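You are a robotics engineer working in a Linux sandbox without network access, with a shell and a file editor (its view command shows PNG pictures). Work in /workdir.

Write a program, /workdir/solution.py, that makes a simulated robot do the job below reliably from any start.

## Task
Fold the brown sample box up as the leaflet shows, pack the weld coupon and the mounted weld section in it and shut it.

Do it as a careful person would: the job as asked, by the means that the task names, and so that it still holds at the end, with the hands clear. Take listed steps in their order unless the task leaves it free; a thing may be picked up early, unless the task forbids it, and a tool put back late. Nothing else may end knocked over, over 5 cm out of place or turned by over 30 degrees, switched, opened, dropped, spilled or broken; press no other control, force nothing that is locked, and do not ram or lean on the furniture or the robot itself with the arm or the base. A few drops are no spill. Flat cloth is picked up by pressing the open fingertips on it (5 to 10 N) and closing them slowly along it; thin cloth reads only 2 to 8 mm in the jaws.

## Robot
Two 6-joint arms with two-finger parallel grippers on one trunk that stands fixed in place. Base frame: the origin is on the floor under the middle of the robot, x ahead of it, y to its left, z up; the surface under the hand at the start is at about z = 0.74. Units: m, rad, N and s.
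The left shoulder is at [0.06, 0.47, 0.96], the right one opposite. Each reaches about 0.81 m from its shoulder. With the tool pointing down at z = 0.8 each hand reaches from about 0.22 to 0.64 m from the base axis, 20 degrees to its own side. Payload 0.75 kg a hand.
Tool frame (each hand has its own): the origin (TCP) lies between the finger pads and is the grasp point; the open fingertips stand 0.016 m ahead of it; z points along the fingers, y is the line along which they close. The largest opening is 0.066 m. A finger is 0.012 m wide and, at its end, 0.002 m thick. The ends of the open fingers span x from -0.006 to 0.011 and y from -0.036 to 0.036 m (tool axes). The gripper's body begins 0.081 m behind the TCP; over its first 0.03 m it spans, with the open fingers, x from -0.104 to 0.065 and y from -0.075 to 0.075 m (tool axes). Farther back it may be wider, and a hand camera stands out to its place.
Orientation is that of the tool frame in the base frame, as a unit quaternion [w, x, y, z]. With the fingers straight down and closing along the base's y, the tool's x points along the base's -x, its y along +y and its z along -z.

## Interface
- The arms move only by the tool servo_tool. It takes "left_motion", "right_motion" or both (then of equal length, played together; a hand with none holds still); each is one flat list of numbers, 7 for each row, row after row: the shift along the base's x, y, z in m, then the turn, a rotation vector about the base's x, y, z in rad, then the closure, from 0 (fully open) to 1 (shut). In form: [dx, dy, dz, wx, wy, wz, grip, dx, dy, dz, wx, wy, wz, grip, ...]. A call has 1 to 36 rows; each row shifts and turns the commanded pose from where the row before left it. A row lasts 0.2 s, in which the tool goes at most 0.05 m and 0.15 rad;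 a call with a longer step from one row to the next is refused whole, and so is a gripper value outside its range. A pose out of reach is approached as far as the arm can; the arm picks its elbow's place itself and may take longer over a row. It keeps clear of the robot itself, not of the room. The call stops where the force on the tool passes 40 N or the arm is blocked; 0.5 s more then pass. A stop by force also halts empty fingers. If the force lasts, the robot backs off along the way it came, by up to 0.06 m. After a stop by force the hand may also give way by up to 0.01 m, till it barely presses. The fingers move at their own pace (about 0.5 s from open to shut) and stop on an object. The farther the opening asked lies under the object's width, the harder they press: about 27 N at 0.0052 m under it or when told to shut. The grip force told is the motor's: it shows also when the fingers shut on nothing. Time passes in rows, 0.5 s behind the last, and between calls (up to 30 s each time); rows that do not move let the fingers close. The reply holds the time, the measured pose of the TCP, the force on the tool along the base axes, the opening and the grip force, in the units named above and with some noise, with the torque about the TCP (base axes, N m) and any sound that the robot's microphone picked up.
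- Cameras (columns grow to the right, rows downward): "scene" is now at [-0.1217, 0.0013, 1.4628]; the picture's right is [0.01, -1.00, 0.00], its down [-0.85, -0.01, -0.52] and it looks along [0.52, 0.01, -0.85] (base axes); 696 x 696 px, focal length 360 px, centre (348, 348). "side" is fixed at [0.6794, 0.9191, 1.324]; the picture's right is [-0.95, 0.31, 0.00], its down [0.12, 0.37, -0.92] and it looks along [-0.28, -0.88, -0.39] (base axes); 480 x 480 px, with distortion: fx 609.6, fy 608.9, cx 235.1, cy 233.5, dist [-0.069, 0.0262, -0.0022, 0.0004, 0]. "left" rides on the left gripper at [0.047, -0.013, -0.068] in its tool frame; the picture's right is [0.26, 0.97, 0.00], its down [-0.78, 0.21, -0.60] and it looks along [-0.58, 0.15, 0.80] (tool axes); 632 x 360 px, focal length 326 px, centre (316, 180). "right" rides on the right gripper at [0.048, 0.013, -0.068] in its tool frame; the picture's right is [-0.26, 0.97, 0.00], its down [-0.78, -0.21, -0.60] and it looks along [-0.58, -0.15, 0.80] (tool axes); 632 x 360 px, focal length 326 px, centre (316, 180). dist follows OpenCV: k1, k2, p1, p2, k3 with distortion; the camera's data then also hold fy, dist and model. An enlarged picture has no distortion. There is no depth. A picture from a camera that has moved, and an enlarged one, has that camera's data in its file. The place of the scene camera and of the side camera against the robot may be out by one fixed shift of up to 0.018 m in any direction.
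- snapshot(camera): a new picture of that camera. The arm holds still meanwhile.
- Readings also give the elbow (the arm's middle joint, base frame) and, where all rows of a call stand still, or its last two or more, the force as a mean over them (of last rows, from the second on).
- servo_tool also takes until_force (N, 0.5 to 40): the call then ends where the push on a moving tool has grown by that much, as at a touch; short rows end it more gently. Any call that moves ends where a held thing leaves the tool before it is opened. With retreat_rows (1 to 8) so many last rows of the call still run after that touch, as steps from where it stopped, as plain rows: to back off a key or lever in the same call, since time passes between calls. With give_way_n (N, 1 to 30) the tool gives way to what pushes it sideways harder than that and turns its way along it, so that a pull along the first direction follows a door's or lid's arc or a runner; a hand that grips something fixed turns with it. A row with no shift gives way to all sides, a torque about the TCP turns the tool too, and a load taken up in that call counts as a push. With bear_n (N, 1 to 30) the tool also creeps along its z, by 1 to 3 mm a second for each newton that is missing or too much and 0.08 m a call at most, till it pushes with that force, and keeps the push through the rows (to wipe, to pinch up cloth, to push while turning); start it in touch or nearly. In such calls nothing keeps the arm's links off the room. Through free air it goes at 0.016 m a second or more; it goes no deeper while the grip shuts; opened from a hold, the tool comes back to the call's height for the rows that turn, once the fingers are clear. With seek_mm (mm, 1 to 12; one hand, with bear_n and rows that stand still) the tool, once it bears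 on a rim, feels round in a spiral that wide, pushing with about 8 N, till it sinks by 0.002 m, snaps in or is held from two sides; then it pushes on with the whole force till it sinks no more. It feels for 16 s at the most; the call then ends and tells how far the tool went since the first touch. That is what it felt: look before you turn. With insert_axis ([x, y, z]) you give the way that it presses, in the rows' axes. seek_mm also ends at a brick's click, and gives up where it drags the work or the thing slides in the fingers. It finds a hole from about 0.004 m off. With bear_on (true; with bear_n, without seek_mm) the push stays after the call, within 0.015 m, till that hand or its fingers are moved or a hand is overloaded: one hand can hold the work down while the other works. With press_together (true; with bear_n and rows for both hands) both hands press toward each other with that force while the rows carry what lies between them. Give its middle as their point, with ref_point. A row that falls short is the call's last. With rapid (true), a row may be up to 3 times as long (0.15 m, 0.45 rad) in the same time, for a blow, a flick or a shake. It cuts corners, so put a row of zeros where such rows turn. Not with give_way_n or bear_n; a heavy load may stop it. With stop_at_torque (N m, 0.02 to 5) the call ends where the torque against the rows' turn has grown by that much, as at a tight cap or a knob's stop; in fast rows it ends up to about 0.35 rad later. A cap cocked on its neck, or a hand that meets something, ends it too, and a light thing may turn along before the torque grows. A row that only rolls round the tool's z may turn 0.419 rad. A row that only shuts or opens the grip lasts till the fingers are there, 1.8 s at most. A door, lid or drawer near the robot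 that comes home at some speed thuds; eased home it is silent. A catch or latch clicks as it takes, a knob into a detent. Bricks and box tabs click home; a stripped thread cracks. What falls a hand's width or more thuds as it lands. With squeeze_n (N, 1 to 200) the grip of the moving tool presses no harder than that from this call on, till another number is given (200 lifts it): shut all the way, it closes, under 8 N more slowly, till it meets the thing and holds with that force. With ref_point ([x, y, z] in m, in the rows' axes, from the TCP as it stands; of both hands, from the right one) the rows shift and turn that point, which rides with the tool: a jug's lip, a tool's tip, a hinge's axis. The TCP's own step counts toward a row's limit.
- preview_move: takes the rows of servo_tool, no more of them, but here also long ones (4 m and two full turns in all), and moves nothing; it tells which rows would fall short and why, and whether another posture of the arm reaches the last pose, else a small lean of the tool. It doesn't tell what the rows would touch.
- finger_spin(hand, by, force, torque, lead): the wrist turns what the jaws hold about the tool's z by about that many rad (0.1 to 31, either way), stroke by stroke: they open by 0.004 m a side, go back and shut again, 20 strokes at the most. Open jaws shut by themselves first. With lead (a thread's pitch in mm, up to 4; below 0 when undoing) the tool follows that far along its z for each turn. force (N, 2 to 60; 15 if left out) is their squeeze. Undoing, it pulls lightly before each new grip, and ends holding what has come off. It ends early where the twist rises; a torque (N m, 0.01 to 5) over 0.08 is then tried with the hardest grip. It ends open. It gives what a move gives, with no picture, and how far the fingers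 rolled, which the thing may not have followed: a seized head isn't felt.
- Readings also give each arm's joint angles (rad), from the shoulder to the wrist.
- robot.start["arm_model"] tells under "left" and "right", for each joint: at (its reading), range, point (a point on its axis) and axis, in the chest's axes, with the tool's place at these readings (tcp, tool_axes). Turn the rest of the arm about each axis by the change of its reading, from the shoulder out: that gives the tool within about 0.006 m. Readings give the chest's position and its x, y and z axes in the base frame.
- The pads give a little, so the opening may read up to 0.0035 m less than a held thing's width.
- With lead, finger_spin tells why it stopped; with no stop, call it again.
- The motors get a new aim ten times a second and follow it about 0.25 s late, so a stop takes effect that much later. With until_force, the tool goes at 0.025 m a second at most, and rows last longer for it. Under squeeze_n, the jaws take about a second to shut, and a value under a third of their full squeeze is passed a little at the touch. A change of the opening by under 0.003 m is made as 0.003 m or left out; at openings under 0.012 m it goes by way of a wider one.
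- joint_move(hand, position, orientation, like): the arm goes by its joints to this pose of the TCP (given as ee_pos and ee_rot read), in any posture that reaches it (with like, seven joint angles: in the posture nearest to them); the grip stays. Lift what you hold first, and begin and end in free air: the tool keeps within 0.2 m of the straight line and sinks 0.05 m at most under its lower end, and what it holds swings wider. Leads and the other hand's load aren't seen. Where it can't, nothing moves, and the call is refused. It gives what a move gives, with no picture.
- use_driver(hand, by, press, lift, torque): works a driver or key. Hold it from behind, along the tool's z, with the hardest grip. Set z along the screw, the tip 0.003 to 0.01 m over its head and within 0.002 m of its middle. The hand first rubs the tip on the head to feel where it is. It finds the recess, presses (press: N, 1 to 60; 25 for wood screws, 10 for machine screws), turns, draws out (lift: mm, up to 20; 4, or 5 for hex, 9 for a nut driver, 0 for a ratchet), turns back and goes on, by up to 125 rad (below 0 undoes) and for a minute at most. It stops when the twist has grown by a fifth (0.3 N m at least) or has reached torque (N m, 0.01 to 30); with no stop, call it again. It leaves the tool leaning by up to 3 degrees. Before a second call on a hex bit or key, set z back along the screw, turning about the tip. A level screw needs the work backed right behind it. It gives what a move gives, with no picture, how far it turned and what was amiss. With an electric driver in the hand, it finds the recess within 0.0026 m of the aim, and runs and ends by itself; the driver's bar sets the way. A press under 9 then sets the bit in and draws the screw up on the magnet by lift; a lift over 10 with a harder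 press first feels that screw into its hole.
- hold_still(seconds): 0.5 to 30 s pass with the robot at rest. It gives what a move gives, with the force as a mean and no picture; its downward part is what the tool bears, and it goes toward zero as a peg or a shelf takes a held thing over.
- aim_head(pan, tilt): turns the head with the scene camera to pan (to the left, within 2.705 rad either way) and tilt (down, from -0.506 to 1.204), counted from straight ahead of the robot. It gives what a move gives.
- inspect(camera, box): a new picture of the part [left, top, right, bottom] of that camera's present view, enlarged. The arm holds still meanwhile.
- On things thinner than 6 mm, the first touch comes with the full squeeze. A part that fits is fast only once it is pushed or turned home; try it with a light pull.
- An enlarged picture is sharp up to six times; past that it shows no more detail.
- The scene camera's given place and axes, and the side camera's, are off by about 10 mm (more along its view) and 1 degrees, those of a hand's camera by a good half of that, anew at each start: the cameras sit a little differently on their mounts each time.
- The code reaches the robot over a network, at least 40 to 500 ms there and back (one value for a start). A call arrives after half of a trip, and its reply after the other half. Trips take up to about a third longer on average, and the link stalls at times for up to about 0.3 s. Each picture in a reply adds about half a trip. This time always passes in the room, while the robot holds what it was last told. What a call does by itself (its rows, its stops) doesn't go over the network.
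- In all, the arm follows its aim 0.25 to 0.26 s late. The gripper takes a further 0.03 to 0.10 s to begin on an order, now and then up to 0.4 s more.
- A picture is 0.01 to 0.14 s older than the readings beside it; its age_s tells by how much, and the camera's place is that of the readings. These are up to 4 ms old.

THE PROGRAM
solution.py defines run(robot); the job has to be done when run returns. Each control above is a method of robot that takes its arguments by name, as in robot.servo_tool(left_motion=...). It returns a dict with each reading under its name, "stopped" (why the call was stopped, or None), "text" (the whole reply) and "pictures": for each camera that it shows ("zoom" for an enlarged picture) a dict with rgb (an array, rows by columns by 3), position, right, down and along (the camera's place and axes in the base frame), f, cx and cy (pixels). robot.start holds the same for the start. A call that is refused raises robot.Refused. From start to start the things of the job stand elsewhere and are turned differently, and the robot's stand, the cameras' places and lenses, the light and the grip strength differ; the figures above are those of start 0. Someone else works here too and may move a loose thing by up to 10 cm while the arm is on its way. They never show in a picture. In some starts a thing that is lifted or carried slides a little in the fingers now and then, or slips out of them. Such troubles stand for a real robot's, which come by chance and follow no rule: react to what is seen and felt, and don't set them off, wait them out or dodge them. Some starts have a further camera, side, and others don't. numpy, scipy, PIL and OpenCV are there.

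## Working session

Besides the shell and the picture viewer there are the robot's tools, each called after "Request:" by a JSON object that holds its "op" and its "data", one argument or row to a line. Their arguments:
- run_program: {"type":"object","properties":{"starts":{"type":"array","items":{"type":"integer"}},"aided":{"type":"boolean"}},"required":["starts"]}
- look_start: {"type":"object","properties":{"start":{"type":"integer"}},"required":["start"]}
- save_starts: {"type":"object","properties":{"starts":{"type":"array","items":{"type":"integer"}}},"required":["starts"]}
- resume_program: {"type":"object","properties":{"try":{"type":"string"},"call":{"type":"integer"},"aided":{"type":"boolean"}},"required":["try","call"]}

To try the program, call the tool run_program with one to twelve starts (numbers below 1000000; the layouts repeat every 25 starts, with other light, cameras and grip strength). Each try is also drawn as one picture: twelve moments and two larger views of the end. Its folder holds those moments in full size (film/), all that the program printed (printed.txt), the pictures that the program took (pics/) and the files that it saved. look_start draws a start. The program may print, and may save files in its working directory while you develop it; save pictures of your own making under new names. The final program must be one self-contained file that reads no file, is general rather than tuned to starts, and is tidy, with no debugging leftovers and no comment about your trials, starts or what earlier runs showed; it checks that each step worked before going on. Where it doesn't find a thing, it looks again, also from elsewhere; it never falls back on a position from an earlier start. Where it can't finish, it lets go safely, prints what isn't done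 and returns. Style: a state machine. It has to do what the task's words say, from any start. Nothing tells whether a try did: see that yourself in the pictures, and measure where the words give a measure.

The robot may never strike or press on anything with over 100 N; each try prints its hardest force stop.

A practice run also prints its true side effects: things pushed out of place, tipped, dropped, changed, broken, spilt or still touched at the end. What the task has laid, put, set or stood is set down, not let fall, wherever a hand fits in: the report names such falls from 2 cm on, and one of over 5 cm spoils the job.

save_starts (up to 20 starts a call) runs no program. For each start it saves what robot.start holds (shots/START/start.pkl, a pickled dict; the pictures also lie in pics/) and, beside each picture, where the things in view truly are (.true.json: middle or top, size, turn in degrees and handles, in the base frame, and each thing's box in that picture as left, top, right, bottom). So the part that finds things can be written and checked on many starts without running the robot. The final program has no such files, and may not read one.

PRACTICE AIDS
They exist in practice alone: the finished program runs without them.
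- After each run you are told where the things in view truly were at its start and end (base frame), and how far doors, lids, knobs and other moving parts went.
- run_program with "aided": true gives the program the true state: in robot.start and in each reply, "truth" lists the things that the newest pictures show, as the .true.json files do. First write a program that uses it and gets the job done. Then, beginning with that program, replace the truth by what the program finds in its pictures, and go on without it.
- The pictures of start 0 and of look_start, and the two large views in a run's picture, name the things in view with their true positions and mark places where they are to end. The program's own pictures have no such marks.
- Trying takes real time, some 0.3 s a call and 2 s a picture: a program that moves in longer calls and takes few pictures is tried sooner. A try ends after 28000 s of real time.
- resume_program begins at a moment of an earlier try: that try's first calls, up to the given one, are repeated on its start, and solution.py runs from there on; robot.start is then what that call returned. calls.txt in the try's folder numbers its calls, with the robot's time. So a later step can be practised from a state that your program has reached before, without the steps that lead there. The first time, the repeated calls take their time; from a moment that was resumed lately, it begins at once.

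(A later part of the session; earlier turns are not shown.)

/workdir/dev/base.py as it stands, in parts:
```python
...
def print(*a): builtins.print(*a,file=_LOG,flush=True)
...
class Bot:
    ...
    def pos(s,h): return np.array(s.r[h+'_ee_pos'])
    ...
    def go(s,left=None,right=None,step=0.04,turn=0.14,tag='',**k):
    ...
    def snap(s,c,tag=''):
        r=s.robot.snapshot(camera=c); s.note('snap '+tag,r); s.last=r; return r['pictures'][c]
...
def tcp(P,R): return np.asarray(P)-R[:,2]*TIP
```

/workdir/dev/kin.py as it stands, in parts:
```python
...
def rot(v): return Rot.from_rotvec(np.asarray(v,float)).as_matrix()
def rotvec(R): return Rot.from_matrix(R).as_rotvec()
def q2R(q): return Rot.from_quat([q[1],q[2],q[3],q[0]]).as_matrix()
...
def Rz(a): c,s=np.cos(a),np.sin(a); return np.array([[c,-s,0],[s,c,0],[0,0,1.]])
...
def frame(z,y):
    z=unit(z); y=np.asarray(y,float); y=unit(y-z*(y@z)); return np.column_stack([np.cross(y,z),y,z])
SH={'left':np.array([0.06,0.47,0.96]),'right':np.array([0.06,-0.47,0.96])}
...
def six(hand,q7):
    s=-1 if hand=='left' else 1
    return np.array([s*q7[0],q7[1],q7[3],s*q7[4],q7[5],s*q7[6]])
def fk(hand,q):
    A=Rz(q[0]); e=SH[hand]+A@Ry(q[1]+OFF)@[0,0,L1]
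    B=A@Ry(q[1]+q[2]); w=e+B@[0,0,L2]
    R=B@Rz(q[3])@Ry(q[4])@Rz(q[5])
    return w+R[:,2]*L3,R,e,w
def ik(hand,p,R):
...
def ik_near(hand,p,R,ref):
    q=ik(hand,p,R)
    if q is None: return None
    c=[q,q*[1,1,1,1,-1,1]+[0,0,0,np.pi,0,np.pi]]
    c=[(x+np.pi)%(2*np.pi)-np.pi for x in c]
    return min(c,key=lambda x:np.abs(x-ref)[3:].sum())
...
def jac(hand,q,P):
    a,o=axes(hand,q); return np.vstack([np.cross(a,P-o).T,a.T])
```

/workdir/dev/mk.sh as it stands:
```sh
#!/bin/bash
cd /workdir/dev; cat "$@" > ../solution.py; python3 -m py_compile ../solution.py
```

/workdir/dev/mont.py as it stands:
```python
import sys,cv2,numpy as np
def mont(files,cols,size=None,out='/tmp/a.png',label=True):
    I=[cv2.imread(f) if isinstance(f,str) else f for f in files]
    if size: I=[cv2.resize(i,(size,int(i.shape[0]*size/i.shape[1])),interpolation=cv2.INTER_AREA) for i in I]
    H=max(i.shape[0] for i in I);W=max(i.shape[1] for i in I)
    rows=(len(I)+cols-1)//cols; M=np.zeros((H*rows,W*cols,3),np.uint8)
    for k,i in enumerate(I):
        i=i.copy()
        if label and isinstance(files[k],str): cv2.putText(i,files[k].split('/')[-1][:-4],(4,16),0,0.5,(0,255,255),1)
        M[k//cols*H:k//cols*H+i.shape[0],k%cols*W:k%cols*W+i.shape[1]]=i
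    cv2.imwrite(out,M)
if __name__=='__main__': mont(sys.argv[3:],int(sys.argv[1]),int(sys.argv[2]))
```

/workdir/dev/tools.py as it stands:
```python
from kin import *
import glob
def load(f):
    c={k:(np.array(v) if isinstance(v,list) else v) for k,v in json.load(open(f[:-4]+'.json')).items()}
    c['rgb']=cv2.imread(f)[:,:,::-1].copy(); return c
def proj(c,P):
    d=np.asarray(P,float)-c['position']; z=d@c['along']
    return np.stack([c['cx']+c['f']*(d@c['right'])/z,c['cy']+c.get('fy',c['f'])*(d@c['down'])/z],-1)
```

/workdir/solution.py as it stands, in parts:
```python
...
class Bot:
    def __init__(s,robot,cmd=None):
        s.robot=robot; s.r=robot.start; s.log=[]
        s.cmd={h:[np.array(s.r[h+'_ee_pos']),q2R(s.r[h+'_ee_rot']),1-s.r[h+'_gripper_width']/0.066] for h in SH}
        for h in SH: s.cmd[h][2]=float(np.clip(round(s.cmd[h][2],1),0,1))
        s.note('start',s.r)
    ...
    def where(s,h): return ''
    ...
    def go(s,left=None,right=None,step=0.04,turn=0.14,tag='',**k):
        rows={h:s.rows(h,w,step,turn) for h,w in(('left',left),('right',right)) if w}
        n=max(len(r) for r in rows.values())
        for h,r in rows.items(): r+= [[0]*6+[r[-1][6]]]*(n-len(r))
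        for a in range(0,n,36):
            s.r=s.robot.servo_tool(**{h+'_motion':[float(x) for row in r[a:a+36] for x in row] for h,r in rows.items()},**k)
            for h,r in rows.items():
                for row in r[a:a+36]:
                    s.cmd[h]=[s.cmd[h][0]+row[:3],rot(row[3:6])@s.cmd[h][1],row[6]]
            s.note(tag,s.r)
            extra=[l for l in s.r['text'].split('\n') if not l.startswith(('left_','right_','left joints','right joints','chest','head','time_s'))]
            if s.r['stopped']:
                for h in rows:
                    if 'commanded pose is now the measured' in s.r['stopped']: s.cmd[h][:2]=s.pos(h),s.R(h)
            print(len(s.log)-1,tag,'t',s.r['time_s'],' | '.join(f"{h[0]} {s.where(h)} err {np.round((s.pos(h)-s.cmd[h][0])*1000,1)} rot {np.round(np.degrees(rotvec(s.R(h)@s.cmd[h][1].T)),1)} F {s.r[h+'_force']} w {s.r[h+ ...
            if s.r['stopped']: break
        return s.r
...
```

```bash
cd /workdir; R=$(ls -d runs/* | tail -1); cut -c1-200 $R/out.txt; python3 dev/mont.py 4 400 $(ls $R/pics/*{zoom,left}.png | sort | tail -n +2)
```

```text
[-0.514  0.734  1.752 -1.432  0.739  0.663] [ 0.742  0.685  1.756  0.706  0.234 -0.949]
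1  t 2.7 l [   4.7 -204.1   38.9] err [-4.5  3.8 -1.1] rot [0.5 0.2 0.7] F [-4.1, 2.7, 2.5] w 0.0659 | r [ 1.7 29.7 45.8] err [-1.4  0.1  5.8] rot [0.7 0.7 0.8] F [1.4, 0.6, 2.3] w 0.0 
3  t 4.5 l [   5.6 -199.2   11.7] err [-5.3  4.  -0.3] rot [0.3 0.3 0.6] F [-2.8, 2.9, 1.1] w 0.0659 | r [ 2.9 30.2 14.8] err [-2.6 -0.4  4.8] rot [0.7 0.8 0.7] F [-0.4, 0.0, 2.4] w 0.0 
4  t 6.0 r [ 1.2 28.9  9. ] err [-1.1  0.8 12.9] rot [1.3 0.2 0.6] F [-5.1, -3.8, 14.1] w 0.0 
5 z10 t 7.1 l [   5.5 -199.1    9.9] err [-5.2  3.9 -0.1] rot [0.3 0.3 0.7] F [-3.1, 2.4, 3.0] w 0.0659 
6 z8 t 8.2 l [   5.6 -199.1    8.6] err [-5.4  3.9  0.6] rot [0.3 0.2 0.5] F [-2.9, 1.6, 2.9] w 0.0659 
7 z6 t 9.3 l [   5.8 -199.     6.3] err [-5.6  3.8  0.3] rot [0.3 0.2 0.5] F [-2.6, 2.8, 2.7] w 0.0659 
8 z4 t 10.4 l [   5.5 -199.2    4.5] err [-5.3  4.   0.5] rot [0.4 0.2 0.7] F [-3.6, 2.0, 2.6] w 0.0659 
9 z2 t 11.6 l [   5.2 -198.8    2.7] err [-5.   3.6  0.7] rot [0.3 0.2 0.7] F [-3.5, 2.5, 2.4] w 0.0659 
10 z0 t 12.7 l [   5.  -198.8    1.2] err [-4.8  3.7  1.2] rot [0.2 0.1 0.6] F [-3.6, 3.4, 5.8] w 0.0659 
11 z-2 t 13.8 l [   4.8 -198.7    1.1] err [-4.6  3.6  3.1] rot [0.2 0.2 0.7] F [-6.5, 5.5, 7.4] w 0.0655 
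15 y-192 z-2 t 15.8 l [   3.9 -197.9    1. ] err [-3.4  5.8  3. ] rot [0.1 0.5 1.1] F [-7.5, 6.9, 9.1] w 0.0655 
   T  ([0.435, -0.082, 0.741], 180.0, 0) {} unseen Lw,fl
16 y-189 z-0.5 t 16.9 l [   1.7 -196.2    1.1] err [-1.2  7.1  1.6] rot [0.2 0.5 1.3] F [-5.8, 5.2, 6.1] w 0.0659 
   T  ([0.435, -0.082, 0.741], 180.0, 0) {} unseen Lw,fl
17 y-186 z-0.5 t 18.1 l [   0.3 -194.6    1.1] err [0.1 8.5 1.6] rot [0.2 0.3 1.4] F [-4.6, 6.4, 7.1] w 0.0659 
   T  ([0.435, -0.081, 0.741], 180.0, 0) {} unseen Lw,fl
18 y-183 z-0.5 t 19.2 l [  -0.9 -192.3    1.1] err [1.3 9.2 1.6] rot [0.2 0.2 1.5] F [-4.4, 6.0, 6.6] w 0.0659 
   T  ([0.435, -0.081, 0.741], 180.0, 0) {} unseen Lw,fl
19 y-180 z-0.5 t 20.3 l [  -1.7 -190.8    1.2] err [ 2.1 10.7  1.7] rot [0.2 0.2 1.7] F [-4.3, 7.1, 6.9] w 0.0659 
   T  ([0.436, -0.081, 0.741], 180.0, 0) {} unseen Lw,fl
20 y-177 z-0.5 t 21.4 l [  -2.2 -187.5    0.9] err [ 2.5 10.4  1.4] rot [0.2 0.  1.6] F [-5.0, 6.9, 6.3] w 0.0659 
   T  ([0.436, -0.081, 0.741], 180.0, 0) {} unseen Lw,fl
21 y-174 z-0.5 t 22.6 l [  -2.2 -184.3    1.2] err [ 2.4 10.2  1.7] rot [ 0.2 -0.1  1.4] F [-2.8, 5.6, 6.0] w 0.0659 
   T  ([0.436, -0.081, 0.741], 180.0, 0) {} unseen Lw,fl
22 y-171 z-0.5 t 23.7 l [  -2.3 -184.     1.1] err [ 2.9 12.8  1.6] rot [0.3 0.4 2. ] F [-6.7, 9.3, 8.1] w 0.0659 
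   T  ([0.436, -0.081, 0.741], 180.0, 0) {} unseen Lw,fl
23 y-168 z-0.5 t 24.8 l [  -3.5 -183.6    0.8] err [ 4.3 15.4  1.3] rot [0.3 0.7 2.2] F [-8.3, 12.7, 10.0] w 0.0659 
   T  ([0.436, -0.082, 0.741], 180.0, 0) {} unseen Lw,fl
27 y-167.0 z2.5 t 26.9 l [  -3.8 -183.5    0.6] err [ 4.6 16.3 -1.9] rot [0.4 0.7 2.3] F [-4.6, 10.4, 7.5] w 0.0659 
   T  ([0.436, -0.082, 0.741], 180.0, 0) {} unseen Lw,fl
28 y-165.7 z5.5 t 28.1 l [  -3.8 -183.5    0.7] err [ 4.8 17.4 -4.9] rot [0.7 0.9 2.4] F [-4.5, 9.4, 5.6] w 0.0659 
   T  ([0.436, -0.082, 0.741], 180.0, 0) {} unseen Lw,fl
29 y-164.1 z8.5 t 29.2 l [  -3.9 -183.6    0.8] err [ 5.  18.9 -7.8] rot [1.  1.  2.4] F [-3.6, 9.3, 4.0] w 0.0659 
   T  ([0.436, -0.082, 0.741], 180.0, 0) {} unseen Lw,fl
30 y-162.2 z11.5 t 30.3 l [  -4.  -183.4    0.8] err [  5.3  20.6 -10.9] rot [1.1 1.2 2.9] F [-1.9, 9.0, 2.5] w 0.0659 
   T  ([0.437, -0.082, 0.741], 180.0, 0) {} unseen Lw,fl
33 y-160.0 z14.5 t 32.0 l [  -4.4 -183.2    0.7] err [  5.6  22.4 -14. ] rot [1.3 1.2 2.7] F [-2.6, 9.0, -0.9] w 0.0659 
   T  ([0.437, -0.082, 0.741], 180.0, 0) {} unseen Lw,fl
34 y-157.5 z17.5 t 33.1 l [  -5.3 -183.     1.1] err [  6.6  24.5 -16.7] rot [1.6 1.2 2.9] F [-0.6, 8.7, -2.6] w 0.0659 
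   T  ([0.437, -0.083, 0.741], 180.0, 0) {} unseen Lw,fl
35 y-154.7 z20.5 t 34.3 l [  -6.9 -182.3    2.2] err [  8.2  26.5 -18.6] rot [1.8 1.2 3.1] F [0.5, 8.9, -2.4] w 0.0659 
   T  ([0.438, -0.083, 0.741], 179.0, 0) {'fw': 0.8} unseen Lw,fl
36 y-151.6 z23.5 t 35.4 l [  -7.5 -181.8    2.8] err [  9.  29. -21.] rot [1.9 1.4 3.3] F [-0.5, 8.9, -2.8] w 0.0659 
   T  ([0.438, -0.084, 0.741], 179.0, 0) {'fw': 1.2} unseen Lw,fl
39 y-148.2 z26.5 t 37.2 l [  -9.7 -180.7    4.9] err [ 11.2  31.3 -22. ] rot [2.1 1.4 3.5] F [0.2, 10.7, -2.7] w 0.0659 
   T  ([0.44, -0.085, 0.741], 179.0, 0) {'iw': 0.8, 'wt': 1.0, 'fw': 1.6} unseen Lw,fl
40 y-144.5 z29.5 t 38.3 l [ -11.8 -179.6    6.6] err [ 13.4  33.8 -23.3] rot [2.2 1.4 3.8] F [0.9, 11.1, -2.8] w 0.0659 
   T  ([0.441, -0.086, 0.741], 179.0, 0) {'iw': 1.6, 'wt': 1.8, 'fw': 2.0} unseen Lw,fl
41 y-140.5 z32.5 t 39.4 l [ -14.9 -177.5   10. ] err [ 16.5  35.7 -22.9] rot [2.2 1.4 4. ] F [-0.7, 12.2, -2.9] w 0.0659 
   T  ([0.442, -0.088, 0.741], 178.0, 0) {'iw': 2.9, 'wt': 3.1, 'fw': 2.6} unseen Lw,fl
42 y-136.2 z35.5 t 40.5 l [ -17.4 -175.7   12.6] err [ 19.   38.1 -23.3] rot [2.3 1.3 4.3] F [-1.0, 12.4, -3.0] w 0.0659 
   T  ([0.444, -0.089, 0.741], 178.0, 0) {'iw': 3.9, 'wt': 4.2, 'fw': 3.2} unseen Lw,fl
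45 back t 43.6 l [   5.5 -207.2   25.5] err [ -4.8   1.7 -10.1] rot [0.8 0.9 0.8] F [4.2, -2.6, -4.0] w 0.0659 
   T  ([0.444, -0.089, 0.741], 178.0, 0) {} unseen Lw,fl
```

View /tmp/a.png

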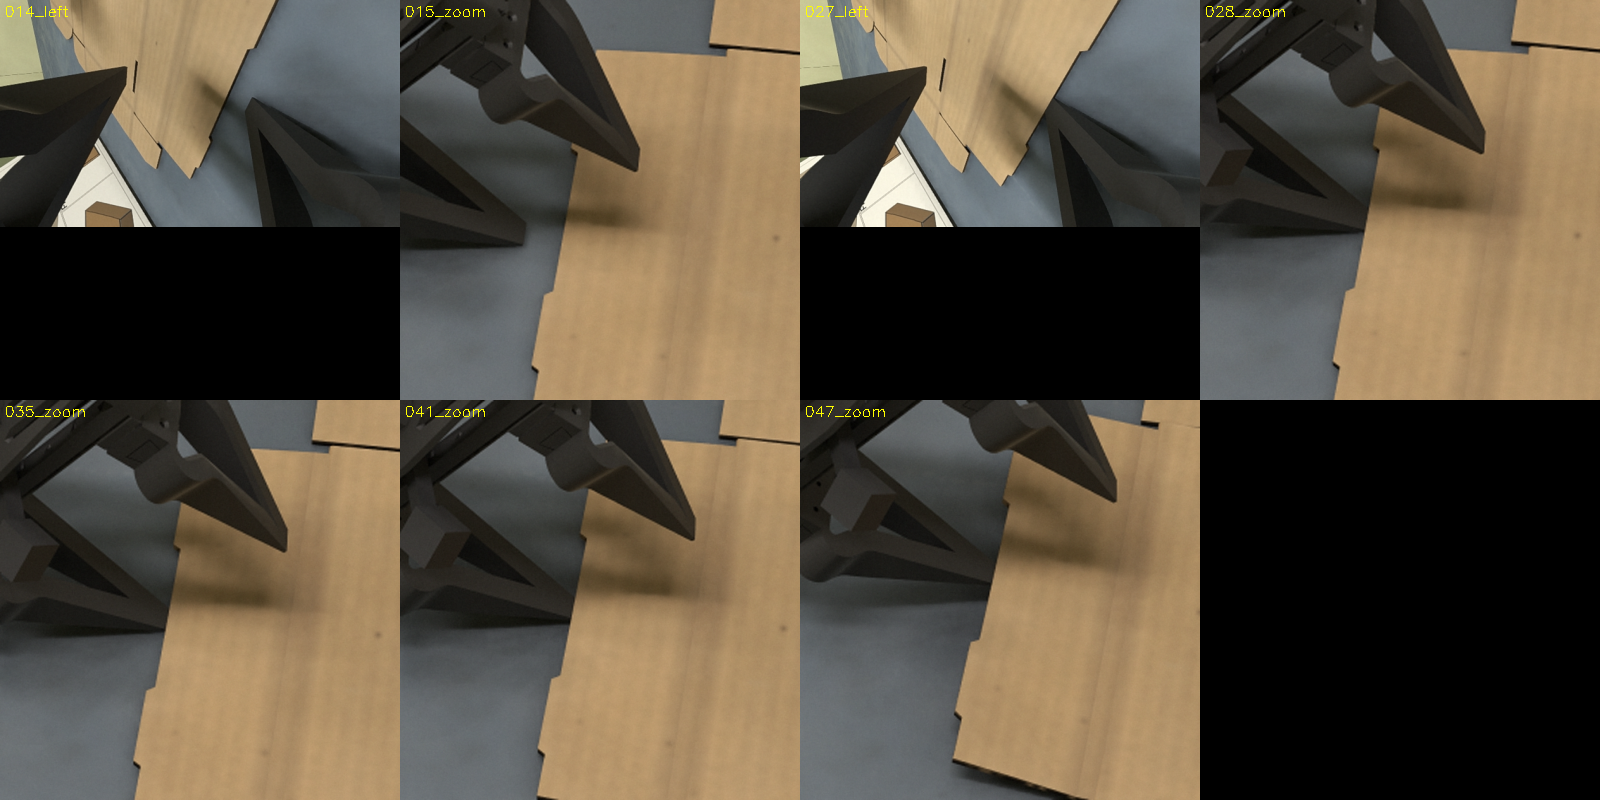

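```bash
cd /workdir/dev; python3 - <<'E'
from tools import *
np.set_printoptions(precision=2,suppress=True,linewidth=160)
for h in SH:
  X=[];Y=[]
  L=pickle.load(open(f'../runs/006_start10/log.pkl','rb'))
  for d in L[1:]:
    if 'left_ee_pos' not in d: continue
    q=six(h,d[h+'_joint angles']); p=np.array(d[h+'_ee_pos'])
    qc=ik_near(h,*d['cmd'][h][:2],q)
    tau=jac(h,q,p).T@np.r_[d[h+'_force'],d[h+'_moment']]
    X.append(q-qc);Y.append(tau)
  X=np.array(X);Y=np.array(Y)
  for j in range(6):
    k,c=np.polyfit(X[:,j],Y[:,j],1); print(h,j,'k %.1f c %.2f res %.3f'%(k,c,np.std(Y[:,j]-k*X[:,j]-c)),'range',X[:,j].min().round(3),X[:,j].max().round(3))
  if h=='left':
    for x,y in list(zip(X,Y))[::2]: print(x*1000,y)
E
```

```text
left 0 k 71.4 c -0.29 res 0.379 range -0.006 0.072
left 1 k 118.2 c 0.57 res 0.574 range -0.021 0.02
left 2 k 167.3 c -4.10 res 0.476 range 0.016 0.044
left 3 k 99.0 c 2.01 res 0.293 range -0.019 -0.008
left 4 k 156.7 c 2.20 res 0.263 range -0.021 -0.006
left 5 k 3.9 c -0.08 res 0.055 range 0.005 0.027
[ -0.97 -13.85  28.48 -11.14 -14.49   7.52] [-0.52 -0.53  1.05  0.32  0.72  0.03]
[ -0.86 -15.39  31.03 -16.58 -11.42  13.41] [-0.45 -0.29  0.88  0.27  0.61  0.02]
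[ -0.86 -16.54  32.01 -16.69 -10.11  12.4 ] [-0.56 -0.83  0.5   0.14  0.71  0.  ]
[ -0.86 -16.76  32.16 -12.87  -8.89  10.52] [-0.66 -0.55  0.85  0.26  0.73  0.03]
[ -0.86 -16.04  31.48 -17.15  -9.75  12.76] [-0.18 -1.88  0.43  0.16  0.92 -0.02]
[  5.14 -21.24  33.81 -14.12  -6.11   4.71] [-0.26 -2.47  1.59  0.45  1.49 -0.12]
[ 13.03 -16.59  30.39 -15.4   -8.35   8.95] [ 0.56 -2.1   0.96  0.34  0.95 -0.03]
[ 17.75 -18.01  33.29 -15.    -9.26  13.23] [ 0.94 -2.02  1.01  0.39  0.78 -0.01]
[ 17.31 -17.62  30.6  -17.16 -10.24  16.94] [ 0.91 -2.02  0.42  0.21  0.63  0.01]
[ 26.69 -20.44  37.33 -12.91  -6.31   8.09] [ 1.59 -2.24  2.69  0.75  1.23 -0.22]
[ 31.01  -8.14  35.   -13.48  -9.82   6.54] [ 1.72 -0.95  2.    0.69  0.51 -0.1 ]
[ 35.54   2.45  38.38 -19.08 -11.4   16.47] [ 2.58  0.16  1.92  0.71 -0.17 -0.07]
[ 41.22  11.19  39.61 -14.95 -18.11  22.97] [ 2.99  2.46  2.73  0.97 -0.75 -0.01]
[ 49.97  15.91  41.9  -12.34 -18.07  25.22] [ 3.06  2.61  2.83  1.06 -0.71  0.02]
[ 60.7   20.43  42.51  -9.62 -20.38  27.43] [ 4.48  2.62  2.84  1.18 -1.1   0.04]
[ 72.29  19.52  41.75  -8.17 -21.24  23.87] [ 4.32  3.2   3.8   1.49 -0.86  0.03]
right 0 k 91.1 c 0.81 res 0.282 range -0.027 -0.007
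right 1 k 251.2 c 1.70 res 0.410 range -0.03 -0.012
right 2 k -16.0 c -1.13 res 0.226 range -0.001 0.011
right 3 k 7.1 c -0.17 res 0.038 range 0.033 0.037
right 4 k 93.5 c -2.13 res 0.187 range 0.024 0.027
right 5 k 7.2 c 0.27 res 0.033 range -0.043 -0.039
```

```bash
cd /workdir/dev; cat > e3.py <<'E'
def run(robot):
    b=Bot(robot); W=(None,None)
    q0={'left':np.array([-0.4,0.35,1.9,-0.9,0.9,0.5]),'right':np.array([0.3,0.35,1.9,0.9,0.9,-0.5])}
    def to(q,**k):
        b.go(**{h:[fk(h,q[h])[:2],W,W,W] for h in q},**k)
        for h in q:
            m=six(h,b.r[h+'_joint angles']); tau=jac(h,m,b.pos(h)).T@np.r_[b.r[h+'_force'],b.r[h+'_moment']]
            print('  J',h[0],np.round((m-q[h])*1000),np.round(tau,2))
    to(q0)
    for d in (-0.12,-0.06,0,0.004,0.008,0.004,0,-0.004,-0.008,-0.012,-0.02,-0.06):
        print('  J d',d); to({h:q0[h]+d for h in q0},step=0.02)
    # pinned
    sc=b.snap('scene')
    h='left'; R=frame([0.3,-0.3,-1],[1,1,0]); P=np.array([0.36,0.16,0.74])
    b.go(left=[(tcp(P+[0,0,0.04],R),R,1),(tcp(P+[0,0,0.01],R),R,1),W])
    b.go(left=[(tcp(P+[0,0,-0.008],R),R,1),W],step=0.004)
    for d in ([0,0,0,0,0,0],[3,0,0,0,0,0],[-3,0,0,0,0,0],[0,3,0,0,0,0],[0,-3,0,0,0,0],[0,0,3,0,0,0],[0,0,-3,0,0,0],[10,10,0,0,0,0],[-10,-10,0,0,0,0],[0,0,0,0,0,0]):
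        b.go(left=[(tcp(P+[0,0,-0.008],R)+np.array(d[:3])/1000,R,1),W,W,W],step=0.004)
        m=six(h,b.r[h+'_joint angles']); tau=jac(h,m,b.pos(h)).T@np.r_[b.r[h+'_force'],b.r[h+'_moment']]
        print('  J',h[0],np.round((m-ik_near(h,*b.cmd[h][:2],m))*1000),np.round(tau,2))
    b.go(left=[(tcp(P+[0,0,0.04],R),R,1)])
    print(robot.preview_move(left_motion=[0,0,0,0,0,0,1])['text'])
    print(robot.preview_move(left_motion=[0.8,0,0,0,0,0,1]))
E
./mk.sh kin.py base.py e3.py
```

```text
(no output)
```

Request:
{"op": "run_program", "data": {
  "starts": [10]
}}

```text
start 10: the program ran to its end; ended at 49 s after 29 calls; force stops 0; side effects: none; picture: runs/007_start10/film.png
truly, at the start (base frame, m): brown sample box middle [0.433, -0.084, 0.741], turned 180.0 degrees; weld coupon middle [0.434, 0.28, 0.749], turned 43.0 degrees; brown sample box inside top [0.433, -0.085, 0.743], turned 180.0 degrees; mounted weld section middle [0.581, 0.296, 0.749], turned -99.0 degrees; brown sample box right side middle [0.317, -0.084, 0.741], turned to 0.0 degrees (shut 90.0, open 0.0); brown sample box right back ear middle [0.318, -0.189, 0.741], turned to 0.0 degrees (shut 90.0, open 0.0); brown sample box right front ear middle [0.318, 0.024, 0.741], turned to -0.0 degrees (shut 90.0, open 0.0); brown sample box back wall middle [0.433, -0.19, 0.741], turned to -0.0 degrees (shut 90.0, open 0.0); brown sample box front wall middle [0.433, 0.022, 0.741], turned to -0.0 degrees (shut 90.0, open 0.0); brown sample box wall top middle [0.433, 0.049, 0.741], turned to -0.0 degrees (shut 90.0, open 0.0); brown sample box inner wall middle [0.433, 0.076, 0.741], turned to 0.0 degrees (shut 90.0, open 0.0); brown sample box right lid wing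 middle [0.328, -0.293, 0.741], turned to 0.0 degrees (shut 90.0, open 0.0); brown sample box left side middle [0.549, -0.084, 0.741], turned to 0.0 degrees (shut 90.0, open 0.0); brown sample box lid middle [0.433, -0.29, 0.741], turned to 0.0 degrees (shut 90.0, open 0.0); brown sample box left back ear middle [0.549, -0.189, 0.741], turned to 0.0 degrees (shut 90.0, open 0.0); brown sample box left front ear middle [0.549, 0.024, 0.741], turned to -0.0 degrees (shut 90.0, open 0.0)
truly, at the end (base frame, m): brown sample box middle [0.433, -0.084, 0.741], turned 180.0 degrees; weld coupon middle [0.434, 0.28, 0.749], turned 43.0 degrees; brown sample box inside top [0.433, -0.085, 0.743], turned 180.0 degrees; mounted weld section middle [0.581, 0.296, 0.749], turned -99.0 degrees; brown sample box inner wall middle [0.433, 0.076, 0.741], turned to 0.0 degrees (shut 90.0, open 0.0); brown sample box wall top middle [0.433, 0.049, 0.741], turned to -0.0 degrees (shut 90.0, open 0.0); brown sample box right front ear middle [0.318, 0.024, 0.741], turned to -0.0 degrees (shut 90.0, open 0.0); brown sample box front wall middle [0.433, 0.022, 0.741], turned to -0.0 degrees (shut 90.0, open 0.0); brown sample box lid middle [0.433, -0.29, 0.741], turned to 0.0 degrees (shut 90.0, open 0.0); brown sample box back wall middle [0.433, -0.19, 0.741], turned to -0.0 degrees (shut 90.0, open 0.0); brown sample box left lid wing middle [0.539, -0.293, 0.741], turned to 0.0 degrees (shut 90.0, open 0.0); brown sample box left back ear middle [0.549, -0.189, 0.741], turned to 0.0 degrees (shut 90.0, open 0.0); brown sample box lid flap middle [0.433, -0.386, 0.741], turned to 0.0 degrees (shut 90.0, open 0.0); brown sample box right lid wing middle [0.328, -0.293, 0.741], turned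 to 0.0 degrees (shut 90.0, open 0.0); brown sample box right back ear middle [0.318, -0.189, 0.741], turned to 0.0 degrees (shut 90.0, open 0.0); brown sample box left front ear middle [0.549, 0.024, 0.741], turned to -0.0 degrees (shut 90.0, open 0.0)
truly, parts that move: brown sample box right side turns from 90 (shut) to 0 (open) degrees: 0 at the start, 0 to 0 on the way, 0 at the end; brown sample box right back ear turns from 90 (shut) to 0 (open) degrees: 0 at the start, 0 to 0 on the way, 0 at the end; brown sample box right front ear turns from 90 (shut) to 0 (open) degrees: -0 at the start, -0 to -0 on the way, -0 at the end; brown sample box back wall turns from 90 (shut) to 0 (open) degrees: -0 at the start, -0 to -0 on the way, -0 at the end; brown sample box front wall turns from 90 (shut) to 0 (open) degrees: -0 at the start, -0 to -0 on the way, -0 at the end; brown sample box wall top turns from 90 (shut) to 0 (open) degrees: -0 at the start, -0 to -0 on the way, -0 at the end; brown sample box inner wall turns from 90 (shut) to 0 (open) degrees: 0 at the start, 0 to 0 on the way, 0 at the end; brown sample box right lid wing turns from 90 (shut) to 0 (open) degrees: 0 at the start, 0 to 0 on the way, 0 at the end
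```

```bash
cd /workdir; R=$(ls -d runs/* | tail -1); grep '  J' $R/out.txt | cut -c1-200 | tr -s ' '; tail -3 $R/out.txt | cut -c1-600
```

```text
 J l [ -1. -10. 2. -1. -1. -10.] [ 0.09 -1.03 -0.71 -0.2 0.12 0.02]
 J r [ -7. -13. 8. 15. 4. -10.] [ 0.08 -0.54 -0.34 0.16 -0.06 0.03]
 J d -0.12
 J l [ 0. 14. 18. 1. -7. -5.] [ 0.4 1.25 0.7 0.35 -0.09 0.07]
 J r [-7. 18. 5. 19. 23. -8.] [-0.04 1.3 0.82 -0.16 0.04 0.05]
 J d -0.06
 J l [ -1. -11. 10. -14. -6. 3.] [-0.01 -0.55 -0.25 -0.14 -0.03 -0.03]
 J r [-8. -9. 1. 8. 8. -5.] [-0.06 -0.83 -0.47 0.02 -0.04 -0.06]
 J d 0
 J l [ 2. -13. 11. -11. -8. 4.] [ 0.3 -0.67 -0.74 -0.23 -0.25 -0.02]
 J r [ -9. -13. 6. 9. 6. -6.] [ 0.01 -0.36 -0.18 0.01 -0.05 -0.03]
 J d 0.004
 J l [ -2. -14. 9. -12. -9. 6.] [-0.07 -0.57 -0.5 -0.21 -0.08 -0.02]
 J r [ -9. -15. 7. 9. 2. -7.] [ 0.12 -0.93 -0.97 0.27 -0.17 -0.05]
 J d 0.008
 J l [ -2. -16. 14. -12. -13. 3.] [-0.13 -0.65 -0.2 -0.2 0.09 -0.06]
 J r [-8. -9. 5. 8. 8. -4.] [ 0.05 -0.37 -0.56 0.15 -0.18 -0.02]
 J d 0.004
 J l [ 2. -12. 18. -6. -7. 2.] [-0.05 0.09 0.81 0.24 0.33 -0. ]
 J r [-4. -5. 9. 11. 11. -3.] [ 0.07 0.25 0.45 -0.09 0.26 -0.02]
 J d 0
 J l [ 6. -8. 20. -6. -3. 4.] [-0.3 0.04 0.94 0.28 0.5 0.02]
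 J r [-3. -1. 13. 11. 8. -1.] [ 0.21 0.73 1.12 -0.29 0.18 0.03]
 J d -0.004
 J l [ 4. -4. 19. -2. -1. -4.] [-0.44 0.27 0.73 0.14 0.45 0. ]
 J r [-5. 3. 12. 15. 13. -4.] [-0.18 0.8 1.17 -0.38 0.09 0.02]
 J d -0.008
 J l [ 5. 0. 17. -7. 3. 0.] [-0.37 0.93 1.14 0.33 0.3 0.02]
 J r [-4. 7. 12. 12. 16. 0.] [ 0.34 0.59 1.02 -0.21 0.49 0.03]
 J d -0.012
 J l [ 5. 4. 21. -11. -3. 4.] [0.21 0.82 0.62 0.33 0.03 0.05]
 J r [-5. 11. 13. 13. 11. -3.] [ 0.4 1.06 0.74 -0.17 0.02 0.01]
 J d -0.02
 J l [-1. 10. 21. -3. -7. -2.] [ 0.05 1.38 0.67 0.26 -0.17 0.01]
 J r [-4. 10. 12. 12. 10. -2.] [-0.59 0.73 -0.6 0.02 -0.6 -0.01]
 J d -0.06
 J l [ 1. 12. 22. -9. -6. 5.] [ 0.38 0.78 0.25 0.19 -0.16 0.01]
 J r [-4. 17. 8. 13. 22. 3.] [ 0.31 1.07 0.84 -0.11 0.23 0.04]
 J l [ 7. -34. 17. -71. 4. 72.] [ 0.33 -7.65 1.37 0.04 1.16 0.02]
 J l [ 2. -37. 22. -78. 6. 81.] [-0.35 -6.87 1.72 0.01 1.21 0.03]
 J l [ 13. -30. 9. -93. 8. 103.] [ 0.78 -6.74 -0.75 0.05 0.24 0.01]
 J l [ 2. -30. 10. -94. 7. 96.] [-0.67 -6.12 -0.75 -0.04 0.19 0. ]
 J l [ 13. -37. 24. -87. 4. 99.] [ 1.07 -6.3 2.12 0.05 1.35 -0.01]
 J l [ 7. -25. 14. -78. 3. 84.] [-0. -4.59 0.4 0.04 0.46 0.04]
 J l [ 7. -43. 16. -92. 15. 97.] [ 0.41 -9.57 1.12 0.06 1.31 0.03]
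 J l [-27. -34. 15. -86. 7. 82.] [-2.04 -6.53 0.79 -0.12 1.02 -0.01]
 J l [ 41. -35. 17. -81. 2. 98.] [ 2.5 -6.99 1.16 0.15 1.12 0.01]
 J l [ 7. -34. 15. -85. 7. 89.] [ 0.37 -6.25 0.18 0.07 0.56 0.05]
27  t 48.3 l  err [-3.2  4.8 -4.8] rot [0.4 0.9 0. ] F [3.0, -2.3, -3.1] w 0.0 
every row is in reach
{'stopped': None, 'text': 'left hand would fall short: row 1 (row 1: joint 2 at its end (1 is at the shoulder); short by 0.49 m and 0.0 rad; no clear posture reaches the last pose from here)', 'left hand would fall short': 'row 1 (row 1: joint 2 at its end (1 is at the shoulder); short by 0.49 m and 0.0 rad; no clear posture reaches the last pose from here)', 'pictures': {}}
```

```bash
cd /workdir/dev; cat > base.py <<'E'
import builtins
_LOG=open('out.txt','w')
def print(*a): builtins.print(*a,file=_LOG,flush=True)
np.set_printoptions(precision=3,suppress=True,linewidth=200)
UP=np.array([0,0,1.])
BAND=np.array([0.002,0.012,0.0045,0.004,0.007,0.003])
STIFF=np.array([65,250,200,60,100,8.])
TIP=0.016
class Arm:
    def __init__(s,hand,r):
        s.hand=hand; s.read(r); s.cp,s.cR=s.p.copy(),s.R.copy(); s.grip=float(np.clip(round(1-s.width/0.066,1),0,1))
        s.sign=np.zeros(6); s.bias=np.zeros(6); s.gp,s.gR,s.gF=s.p.copy(),s.R.copy(),np.zeros(3); s.pt=np.array([0,0,TIP])
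    def read(s,r):
        h=s.hand; s.p=np.array(r[h+'_ee_pos']); s.R=q2R(r[h+'_ee_rot']); s.q=six(h,r[h+'_joint angles']); s.F=np.array(r[h+'_force']); s.width=r[h+'_gripper_width']
    def tip(s): return s.p+s.R@s.pt
    def rows(s,way,step,turn):
        P,R,F,g,q=s.gp+s.gR@s.pt,s.gR,s.gF,s.grip,s.q; out=[]
        for w in way:
            P2=np.asarray(w.get('p',P),float); R2=w.get('R',R); g2=w.get('g',g); F2=np.asarray(w.get('F',F),float)
            v=rotvec(R2@R.T); n=int(max(w.get('n',1),np.ceil(np.linalg.norm(P2-P)/w.get('step',step)-1e-6),np.ceil(np.linalg.norm(v)/turn-1e-6)))
            for i in range(1,n+1):
                a=i/n; Ri=rot(v*a)@R; Pi=P+(P2-P)*a; pi=Pi-Ri@s.pt; qi=ik_near(s.hand,pi,Ri,q)
                if qi is None: qi=q; print('  !! out of reach',s.hand,pi)
                s.sign=np.clip(s.sign+(qi-q)/0.003,-1,1); q=qi
                J=jac(s.hand,q,pi); t=s.bias+J@(BAND*s.sign+jac(s.hand,q,Pi)[:3].T@(F+(F2-F)*a)/STIFF)
                cp,cR=pi+t[:3],rot(t[3:])@Ri
                d,dv=cp-s.cp,rotvec(cR@s.cR.T); k=int(max(1,np.ceil(np.linalg.norm(d)/0.0495),np.ceil(np.linalg.norm(dv)/0.149)))
                out+=[list(d/k)+list(dv/k)+[g+(g2-g)*a]]*k; s.cp,s.cR=cp,cR
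            P,R,F,g=P2,R2,F2,g2
        s.gp,s.gR,s.gF,s.grip=P-R@s.pt,R,F,g
        return out
    def err(s): return s.tip()-s.gp-s.gR@s.pt
    def learn(s,gain=0.9,mask=np.eye(3)):
        w=rotvec(s.gR@s.R.T)*gain; s.bias+=np.r_[-mask@s.err()*gain-np.cross(w,s.R@s.pt),w]
class Bot:
    def __init__(s,robot):
        s.robot=robot; s.r=robot.start; s.log=[]; s.arm={h:Arm(h,s.r) for h in SH}; s.L,s.Rt=s.arm['left'],s.arm['right']
        s.note('start',s.r); s.where=lambda P:np.round(P*1000,1); s.lastT=None
    def note(s,tag,r,**k):
        d={a:b for a,b in r.items() if a not in('pictures',)}
        d['pics']={c:{a:b for a,b in p.items() if a!='rgb'} for c,p in r.get('pictures',{}).items()}
        d['tag']=tag; d['arm']={h:dict(vars(a)) for h,a in s.arm.items()}; d.update(k); s.log.append(pickle.dumps(d))
        with open('log.pkl','ab') as f: f.write(s.log[-1])
    def go(s,left=None,right=None,step=0.04,turn=0.12,tag='',**k):
        rows={h:s.arm[h].rows(w,step,turn) for h,w in(('left',left),('right',right)) if w}
        n=max(len(r) for r in rows.values())+1
        for h,r in rows.items(): r+= [[0]*6+[r[-1][6]]]*(n-len(r))
        for a in range(0,n,36):
            s.r=s.robot.servo_tool(**{h+'_motion':[float(x) for row in r[a:a+36] for x in row] for h,r in rows.items()},**k)
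            for A in s.arm.values(): A.read(s.r)
            s.note(tag,s.r)
            extra=[l for l in s.r['text'].split('\n') if not l.startswith(('left_','right_','left joints','right joints','chest','head','time_s','stops so far'))]
            if s.r['stopped']:
                for h in rows:
                    A=s.arm[h]; A.cp,A.cR=A.p.copy(),A.R.copy(); A.gp,A.gR,A.gF=A.p.copy(),A.R.copy(),np.zeros(3)
            print(len(s.log)-1,tag,' | '.join(f"{h[0]} {s.where(s.arm[h].tip())} e{np.round(s.arm[h].err()*1000,1)} r{np.degrees(np.linalg.norm(rotvec(s.arm[h].R@s.arm[h].gR.T))):.1f} F{np.round(s.arm[h].F).astype(int)}" for h in rows).replace('  ',' '),s.state(),extra or '')
            if s.r['stopped']: break
        return s.r
    def state(s):
        T,a=truth(s.r); b=T.get('brown sample box')
        if not b: return ''
        d={k:v for k,v in a.items()}; d['box']=(*np.round(np.array(b['centre'])*1000).astype(int).tolist(),b['yaw'],b['tilt'])
        old=s.lastT or {}; out={k:v for k,v in d.items() if (v!=old.get(k) if k=='box' else abs(v-old.get(k,0))>0.5)}
        s.lastT={**old,**out}
        return ' '.join(f'{k}={v}' for k,v in out.items())
    def settle(s,hands,tol=0.001,n=3,**k):
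        for i in range(n):
            bad=[h for h in hands if np.linalg.norm(s.arm[h].err())>tol]
            if not bad: break
            for h in bad: s.arm[h].learn()
            s.go(**{h:[{}] for h in bad},tag='settle')
    def snap(s,c,tag=''):
        r=s.robot.snapshot(camera=c); s.note('snap '+tag,r); s.last=r; return r['pictures'][c]
    def zoom(s,c,box,tag=''):
        r=s.robot.inspect(camera=c,box=[int(b) for b in box]); s.note('zoom '+tag,r); s.last=r; return r['pictures']['zoom']
    def head(s,pan,tilt):
        s.r=s.robot.aim_head(pan=float(pan),tilt=float(tilt)); s.note('head',s.r); return s.r
def proj(c,P):
    d=np.asarray(P,float)-c['position']; z=d@c['along']
    return np.stack([c['cx']+c['f']*(d@c['right'])/z,c['cy']+c.get('fy',c['f'])*(d@c['down'])/z],-1)
def zoom_at(b,cam,c,P,size,tag=''):
    u=proj(c,P); h=size/2*c['f']/((np.asarray(P)-c['position'])@c['along']); H,W=c['rgb'].shape[:2]
    u=np.clip(u,[h,h],[W-h,H-h])
    return b.zoom(cam,[u[0]-h,u[1]-h,u[0]+h,u[1]+h],tag)
SHORT={'right side':'Rs','left side':'Ls','right front ear':'Rfe','left front ear':'Lfe','right back ear':'Rbe','left back ear':'Lbe','front wall':'fw','wall top':'wt','inner wall':'iw','back wall':'bw','lid':'lid','right lid wing':'Rw','left lid wing':'Lw','lid flap':'fl'}
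def truth(r):
    T={t['name']:t for t in r.get('truth',[])}
    a={SHORT[n[17:]]:t['now'] for n,t in T.items() if 'now' in t and n[17:] in SHORT}
    return T,a
def boxframe(r):
    T,a=truth(r); b=T['brown sample box']; R=Rz(np.radians(b['yaw'])); c=np.array(b['centre']); c[2]=0.74
    return (lambda x,y,z=0: c+R@np.array([x,y,z])/1000),R
def best_roll(hand,P,R,ref=None):
    c=[R,R@Rz(np.pi)]
    def cost(R):
        q=ik(hand,P-R[:,2]*TIP,R)
        return 9 if q is None else abs((q[3]+q[5]+np.pi)%(2*np.pi)-np.pi)
    return min(c,key=cost)
E
cat >> tools.py <<'E'
def readlog(run):
    out=[]
    with open(f'{run}/log.pkl','rb') as f:
        while True:
            try: out.append(pickle.load(f))
            except EOFError: return out
E
cat > e4.py <<'E'
def run(robot):
    b=Bot(robot); B,RB=boxframe(b.r); L,Rt=b.L,b.Rt
    b.where=lambda P: np.round(RB.T@(P-B(0,0,0))*1000,1)
    rad=np.radians
    Rr=frame(-UP+0.8*RB[:,1]*-1,RB[:,0]); Rr=best_roll('right',B(0,0,0),Rr)
    n=-RB[:,0]; rho,lam=rad(20),rad(30)
    y=n*np.cos(rho)+UP*np.sin(rho); z=(-UP*np.cos(rho)+n*np.sin(rho))*np.cos(lam)+RB[:,1]*np.sin(lam)
    Rl=best_roll('left',B(140,0,0),frame(z,y))
    sx=-np.sign(Rl[2,0]); L.pt=np.array([0.005*sx,-0.033*np.sign(Rl[:,1]@y),TIP])
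    print(L.pt,ik('left',B(140,-30,0)-Rl@L.pt,Rl),ik('right',B(30,40,0)-Rr@Rt.pt,Rr))
    b.go(right=[dict(p=B(40,40,50),R=Rr,g=1)],left=[dict(p=B(150,-30,50),R=Rl,g=0)])
    b.go(right=[dict(p=B(40,40,15))],left=[dict(p=B(150,-30,12))]); b.settle(SH)
    sc=b.snap('scene')
    b.go(right=[dict(p=B(40,40,7)),dict(F=-12*UP,n=3)],step=0.005)
    z=12
    for i in range(12):
        z-=2.5
        b.go(left=[dict(p=B(148,-30,z))],tag=f'z{z}')
        if L.err()[2]>0.003: break
    z0=b.where(L.tip())[2]
    for x in (145,142,139,136,133,130):
        b.go(left=[dict(p=B(x,-30,z0),F=-2*UP)],tag=f'x{x}')
        if -L.err()@n>0.005: break
    b.snap('left');zoom_at(b,'scene',sc,B(100,0,10),0.3); b.snap('scene')
    x0=b.where(L.tip())[0]
    for a in (5,10,20,30,40):
        b.go(left=[dict(p=B(x0-48+48*np.cos(rad(a)),-30,z0+48*np.sin(rad(a))),F=n*3+UP)],tag=f'a{a}')
    zoom_at(b,'scene',sc,B(100,0,10),0.3); b.snap('scene')
    b.go(left=[dict(p=B(150,-30,25),F=0*UP)],step=0.01,tag='off')
    b.go(left=[dict(n=10)],tag='wait')
    b.go(left=[dict(p=B(150,-30,6)),dict(p=B(120,-30,6)),dict(p=B(112,-30,20))],step=0.01,tag='under')
    for x,z in((100,25),(90,25),(80,25),(70,22),(65,15),(62,9)):
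        b.go(left=[dict(p=B(x,-30,z))],step=0.01,tag=f'push {x} {z}')
        b.go(left=[dict(p=B(x+5,-30,z+12)),dict(p=B(125,-30,25))],step=0.01,tag='off')
        if x in(90,65): zoom_at(b,'scene',sc,B(100,0,10),0.3); b.snap('scene')
    b.go(left=[dict(n=25)],tag='wait')
    b.go(left=[dict(n=35)],tag='wait')
    b.go(left=[dict(n=35)],tag='wait')
    b.go(right=[dict(p=B(40,40,60),F=0*UP)],left=[dict(p=B(150,-30,80))])
E
./mk.sh kin.py base.py e4.py; cat > last.sh <<'E'
#!/bin/bash
cd /workdir; R=$(ls -d runs/* | tail -1); echo $R $(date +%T); cut -c1-${2:-220} $R/out.txt | tr -s ' ' | tail -n ${1:-100}; tail -5 $R/printed.txt | cut -c1-300
E
chmod +x last.sh
```

```text
(no output)
```

Request:
{"op": "run_program", "data": {
  "starts": [10],
  "aided": true
}}

```text
start 10: the program ran to its end; ended at 83 s after 48 calls; force stops 0; side effects: none; picture: runs/008_start10/film.png
truly, at the start (base frame, m): brown sample box middle [0.433, -0.084, 0.741], turned 180.0 degrees; weld coupon middle [0.434, 0.28, 0.749], turned 43.0 degrees; brown sample box inside top [0.433, -0.085, 0.743], turned 180.0 degrees; mounted weld section middle [0.581, 0.296, 0.749], turned -99.0 degrees; brown sample box right side middle [0.317, -0.084, 0.741], turned to 0.0 degrees (shut 90.0, open 0.0); brown sample box right back ear middle [0.318, -0.189, 0.741], turned to 0.0 degrees (shut 90.0, open 0.0); brown sample box right front ear middle [0.318, 0.024, 0.741], turned to -0.0 degrees (shut 90.0, open 0.0); brown sample box back wall middle [0.433, -0.19, 0.741], turned to -0.0 degrees (shut 90.0, open 0.0); brown sample box front wall middle [0.433, 0.022, 0.741], turned to -0.0 degrees (shut 90.0, open 0.0); brown sample box wall top middle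 [0.433, 0.049, 0.741], turned to -0.0 degrees (shut 90.0, open 0.0); brown sample box inner wall middle [0.433, 0.076, 0.741], turned to 0.0 degrees (shut 90.0, open 0.0); brown sample box right lid wing middle [0.328, -0.293, 0.741], turned to 0.0 degrees (shut 90.0, open 0.0); brown sample box left side middle [0.549, -0.084, 0.741], turned to 0.0 degrees (shut 90.0, open 0.0); brown sample box lid middle [0.433, -0.29, 0.741], turned to 0.0 degrees (shut 90.0, open 0.0); brown sample box left back ear middle [0.549, -0.189, 0.741], turned to 0.0 degrees (shut 90.0, open 0.0); brown sample box left front ear middle [0.549, 0.024, 0.741], turned to -0.0 degrees (shut 90.0, open 0.0)
truly, at the end (base frame, m): brown sample box middle [0.432, -0.085, 0.741], turned -180.0 degrees; weld coupon middle [0.434, 0.28, 0.749], turned 43.0 degrees; brown sample box inside top [0.432, -0.086, 0.743], turned -180.0 degrees; mounted weld section middle [0.581, 0.296, 0.749], turned -99.0 degrees; brown sample box back wall middle [0.432, -0.19, 0.742], turned to 0.0 degrees (shut 90.0, open 0.0); brown sample box right side middle [0.316, -0.085, 0.742], turned to 0.1 degrees (shut 90.0, open 0.0); brown sample box right back ear middle [0.316, -0.19, 0.742], turned to 0.2 degrees (shut 90.0, open 0.0); brown sample box right front ear middle [0.316, 0.023, 0.742], turned to -0.0 degrees (shut 90.0, open 0.0); brown sample box front wall middle [0.432, 0.021, 0.742], turned to 0.0 degrees (shut 90.0, open 0.0); brown sample box lid middle [0.432, -0.291, 0.742], turned to -0.0 degrees (shut 90.0, open 0.0); brown sample box left side middle [0.548, -0.084, 0.742], turned to 0.0 degrees (shut 90.0, open 0.0); brown sample box right lid wing middle [0.326, -0.294, 0.742], turned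 to 0.0 degrees (shut 90.0, open 0.0); brown sample box left back ear middle [0.547, -0.19, 0.742], turned to 0.1 degrees (shut 90.0, open 0.0); brown sample box wall top middle [0.432, 0.049, 0.742], turned to 0.0 degrees (shut 90.0, open 0.0); brown sample box inner wall middle [0.432, 0.076, 0.742], turned to 0.0 degrees (shut 90.0, open 0.0); brown sample box left lid wing middle [0.537, -0.294, 0.742], turned to -0.0 degrees (shut 90.0, open 0.0)
truly, parts that move: brown sample box right side turns from 90 (shut) to 0 (open) degrees: 0 at the start, 0 to 0.1 on the way, 0.1 at the end; brown sample box right back ear turns from 90 (shut) to 0 (open) degrees: 0 at the start, 0 to 0.2 on the way, 0.2 at the end; brown sample box right front ear turns from 90 (shut) to 0 (open) degrees: -0 at the start, -0 to -0 on the way, -0 at the end; brown sample box back wall turns from 90 (shut) to 0 (open) degrees: -0 at the start, -0 to 0.1 on the way, 0 at the end; brown sample box front wall turns from 90 (shut) to 0 (open) degrees: -0 at the start, -0 to -0 on the way, 0 at the end; brown sample box wall top turns from 90 (shut) to 0 (open) degrees: -0 at the start, -0 to -0 on the way, 0 at the end; brown sample box inner wall turns from 90 (shut) to 0 (open) degrees: 0 at the start, 0 to 0 on the way, 0 at the end; brown sample box right lid wing turns from 90 (shut) to 0 (open) degrees: 0 at the start, 0 to 0 on the way, 0 at the end
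```

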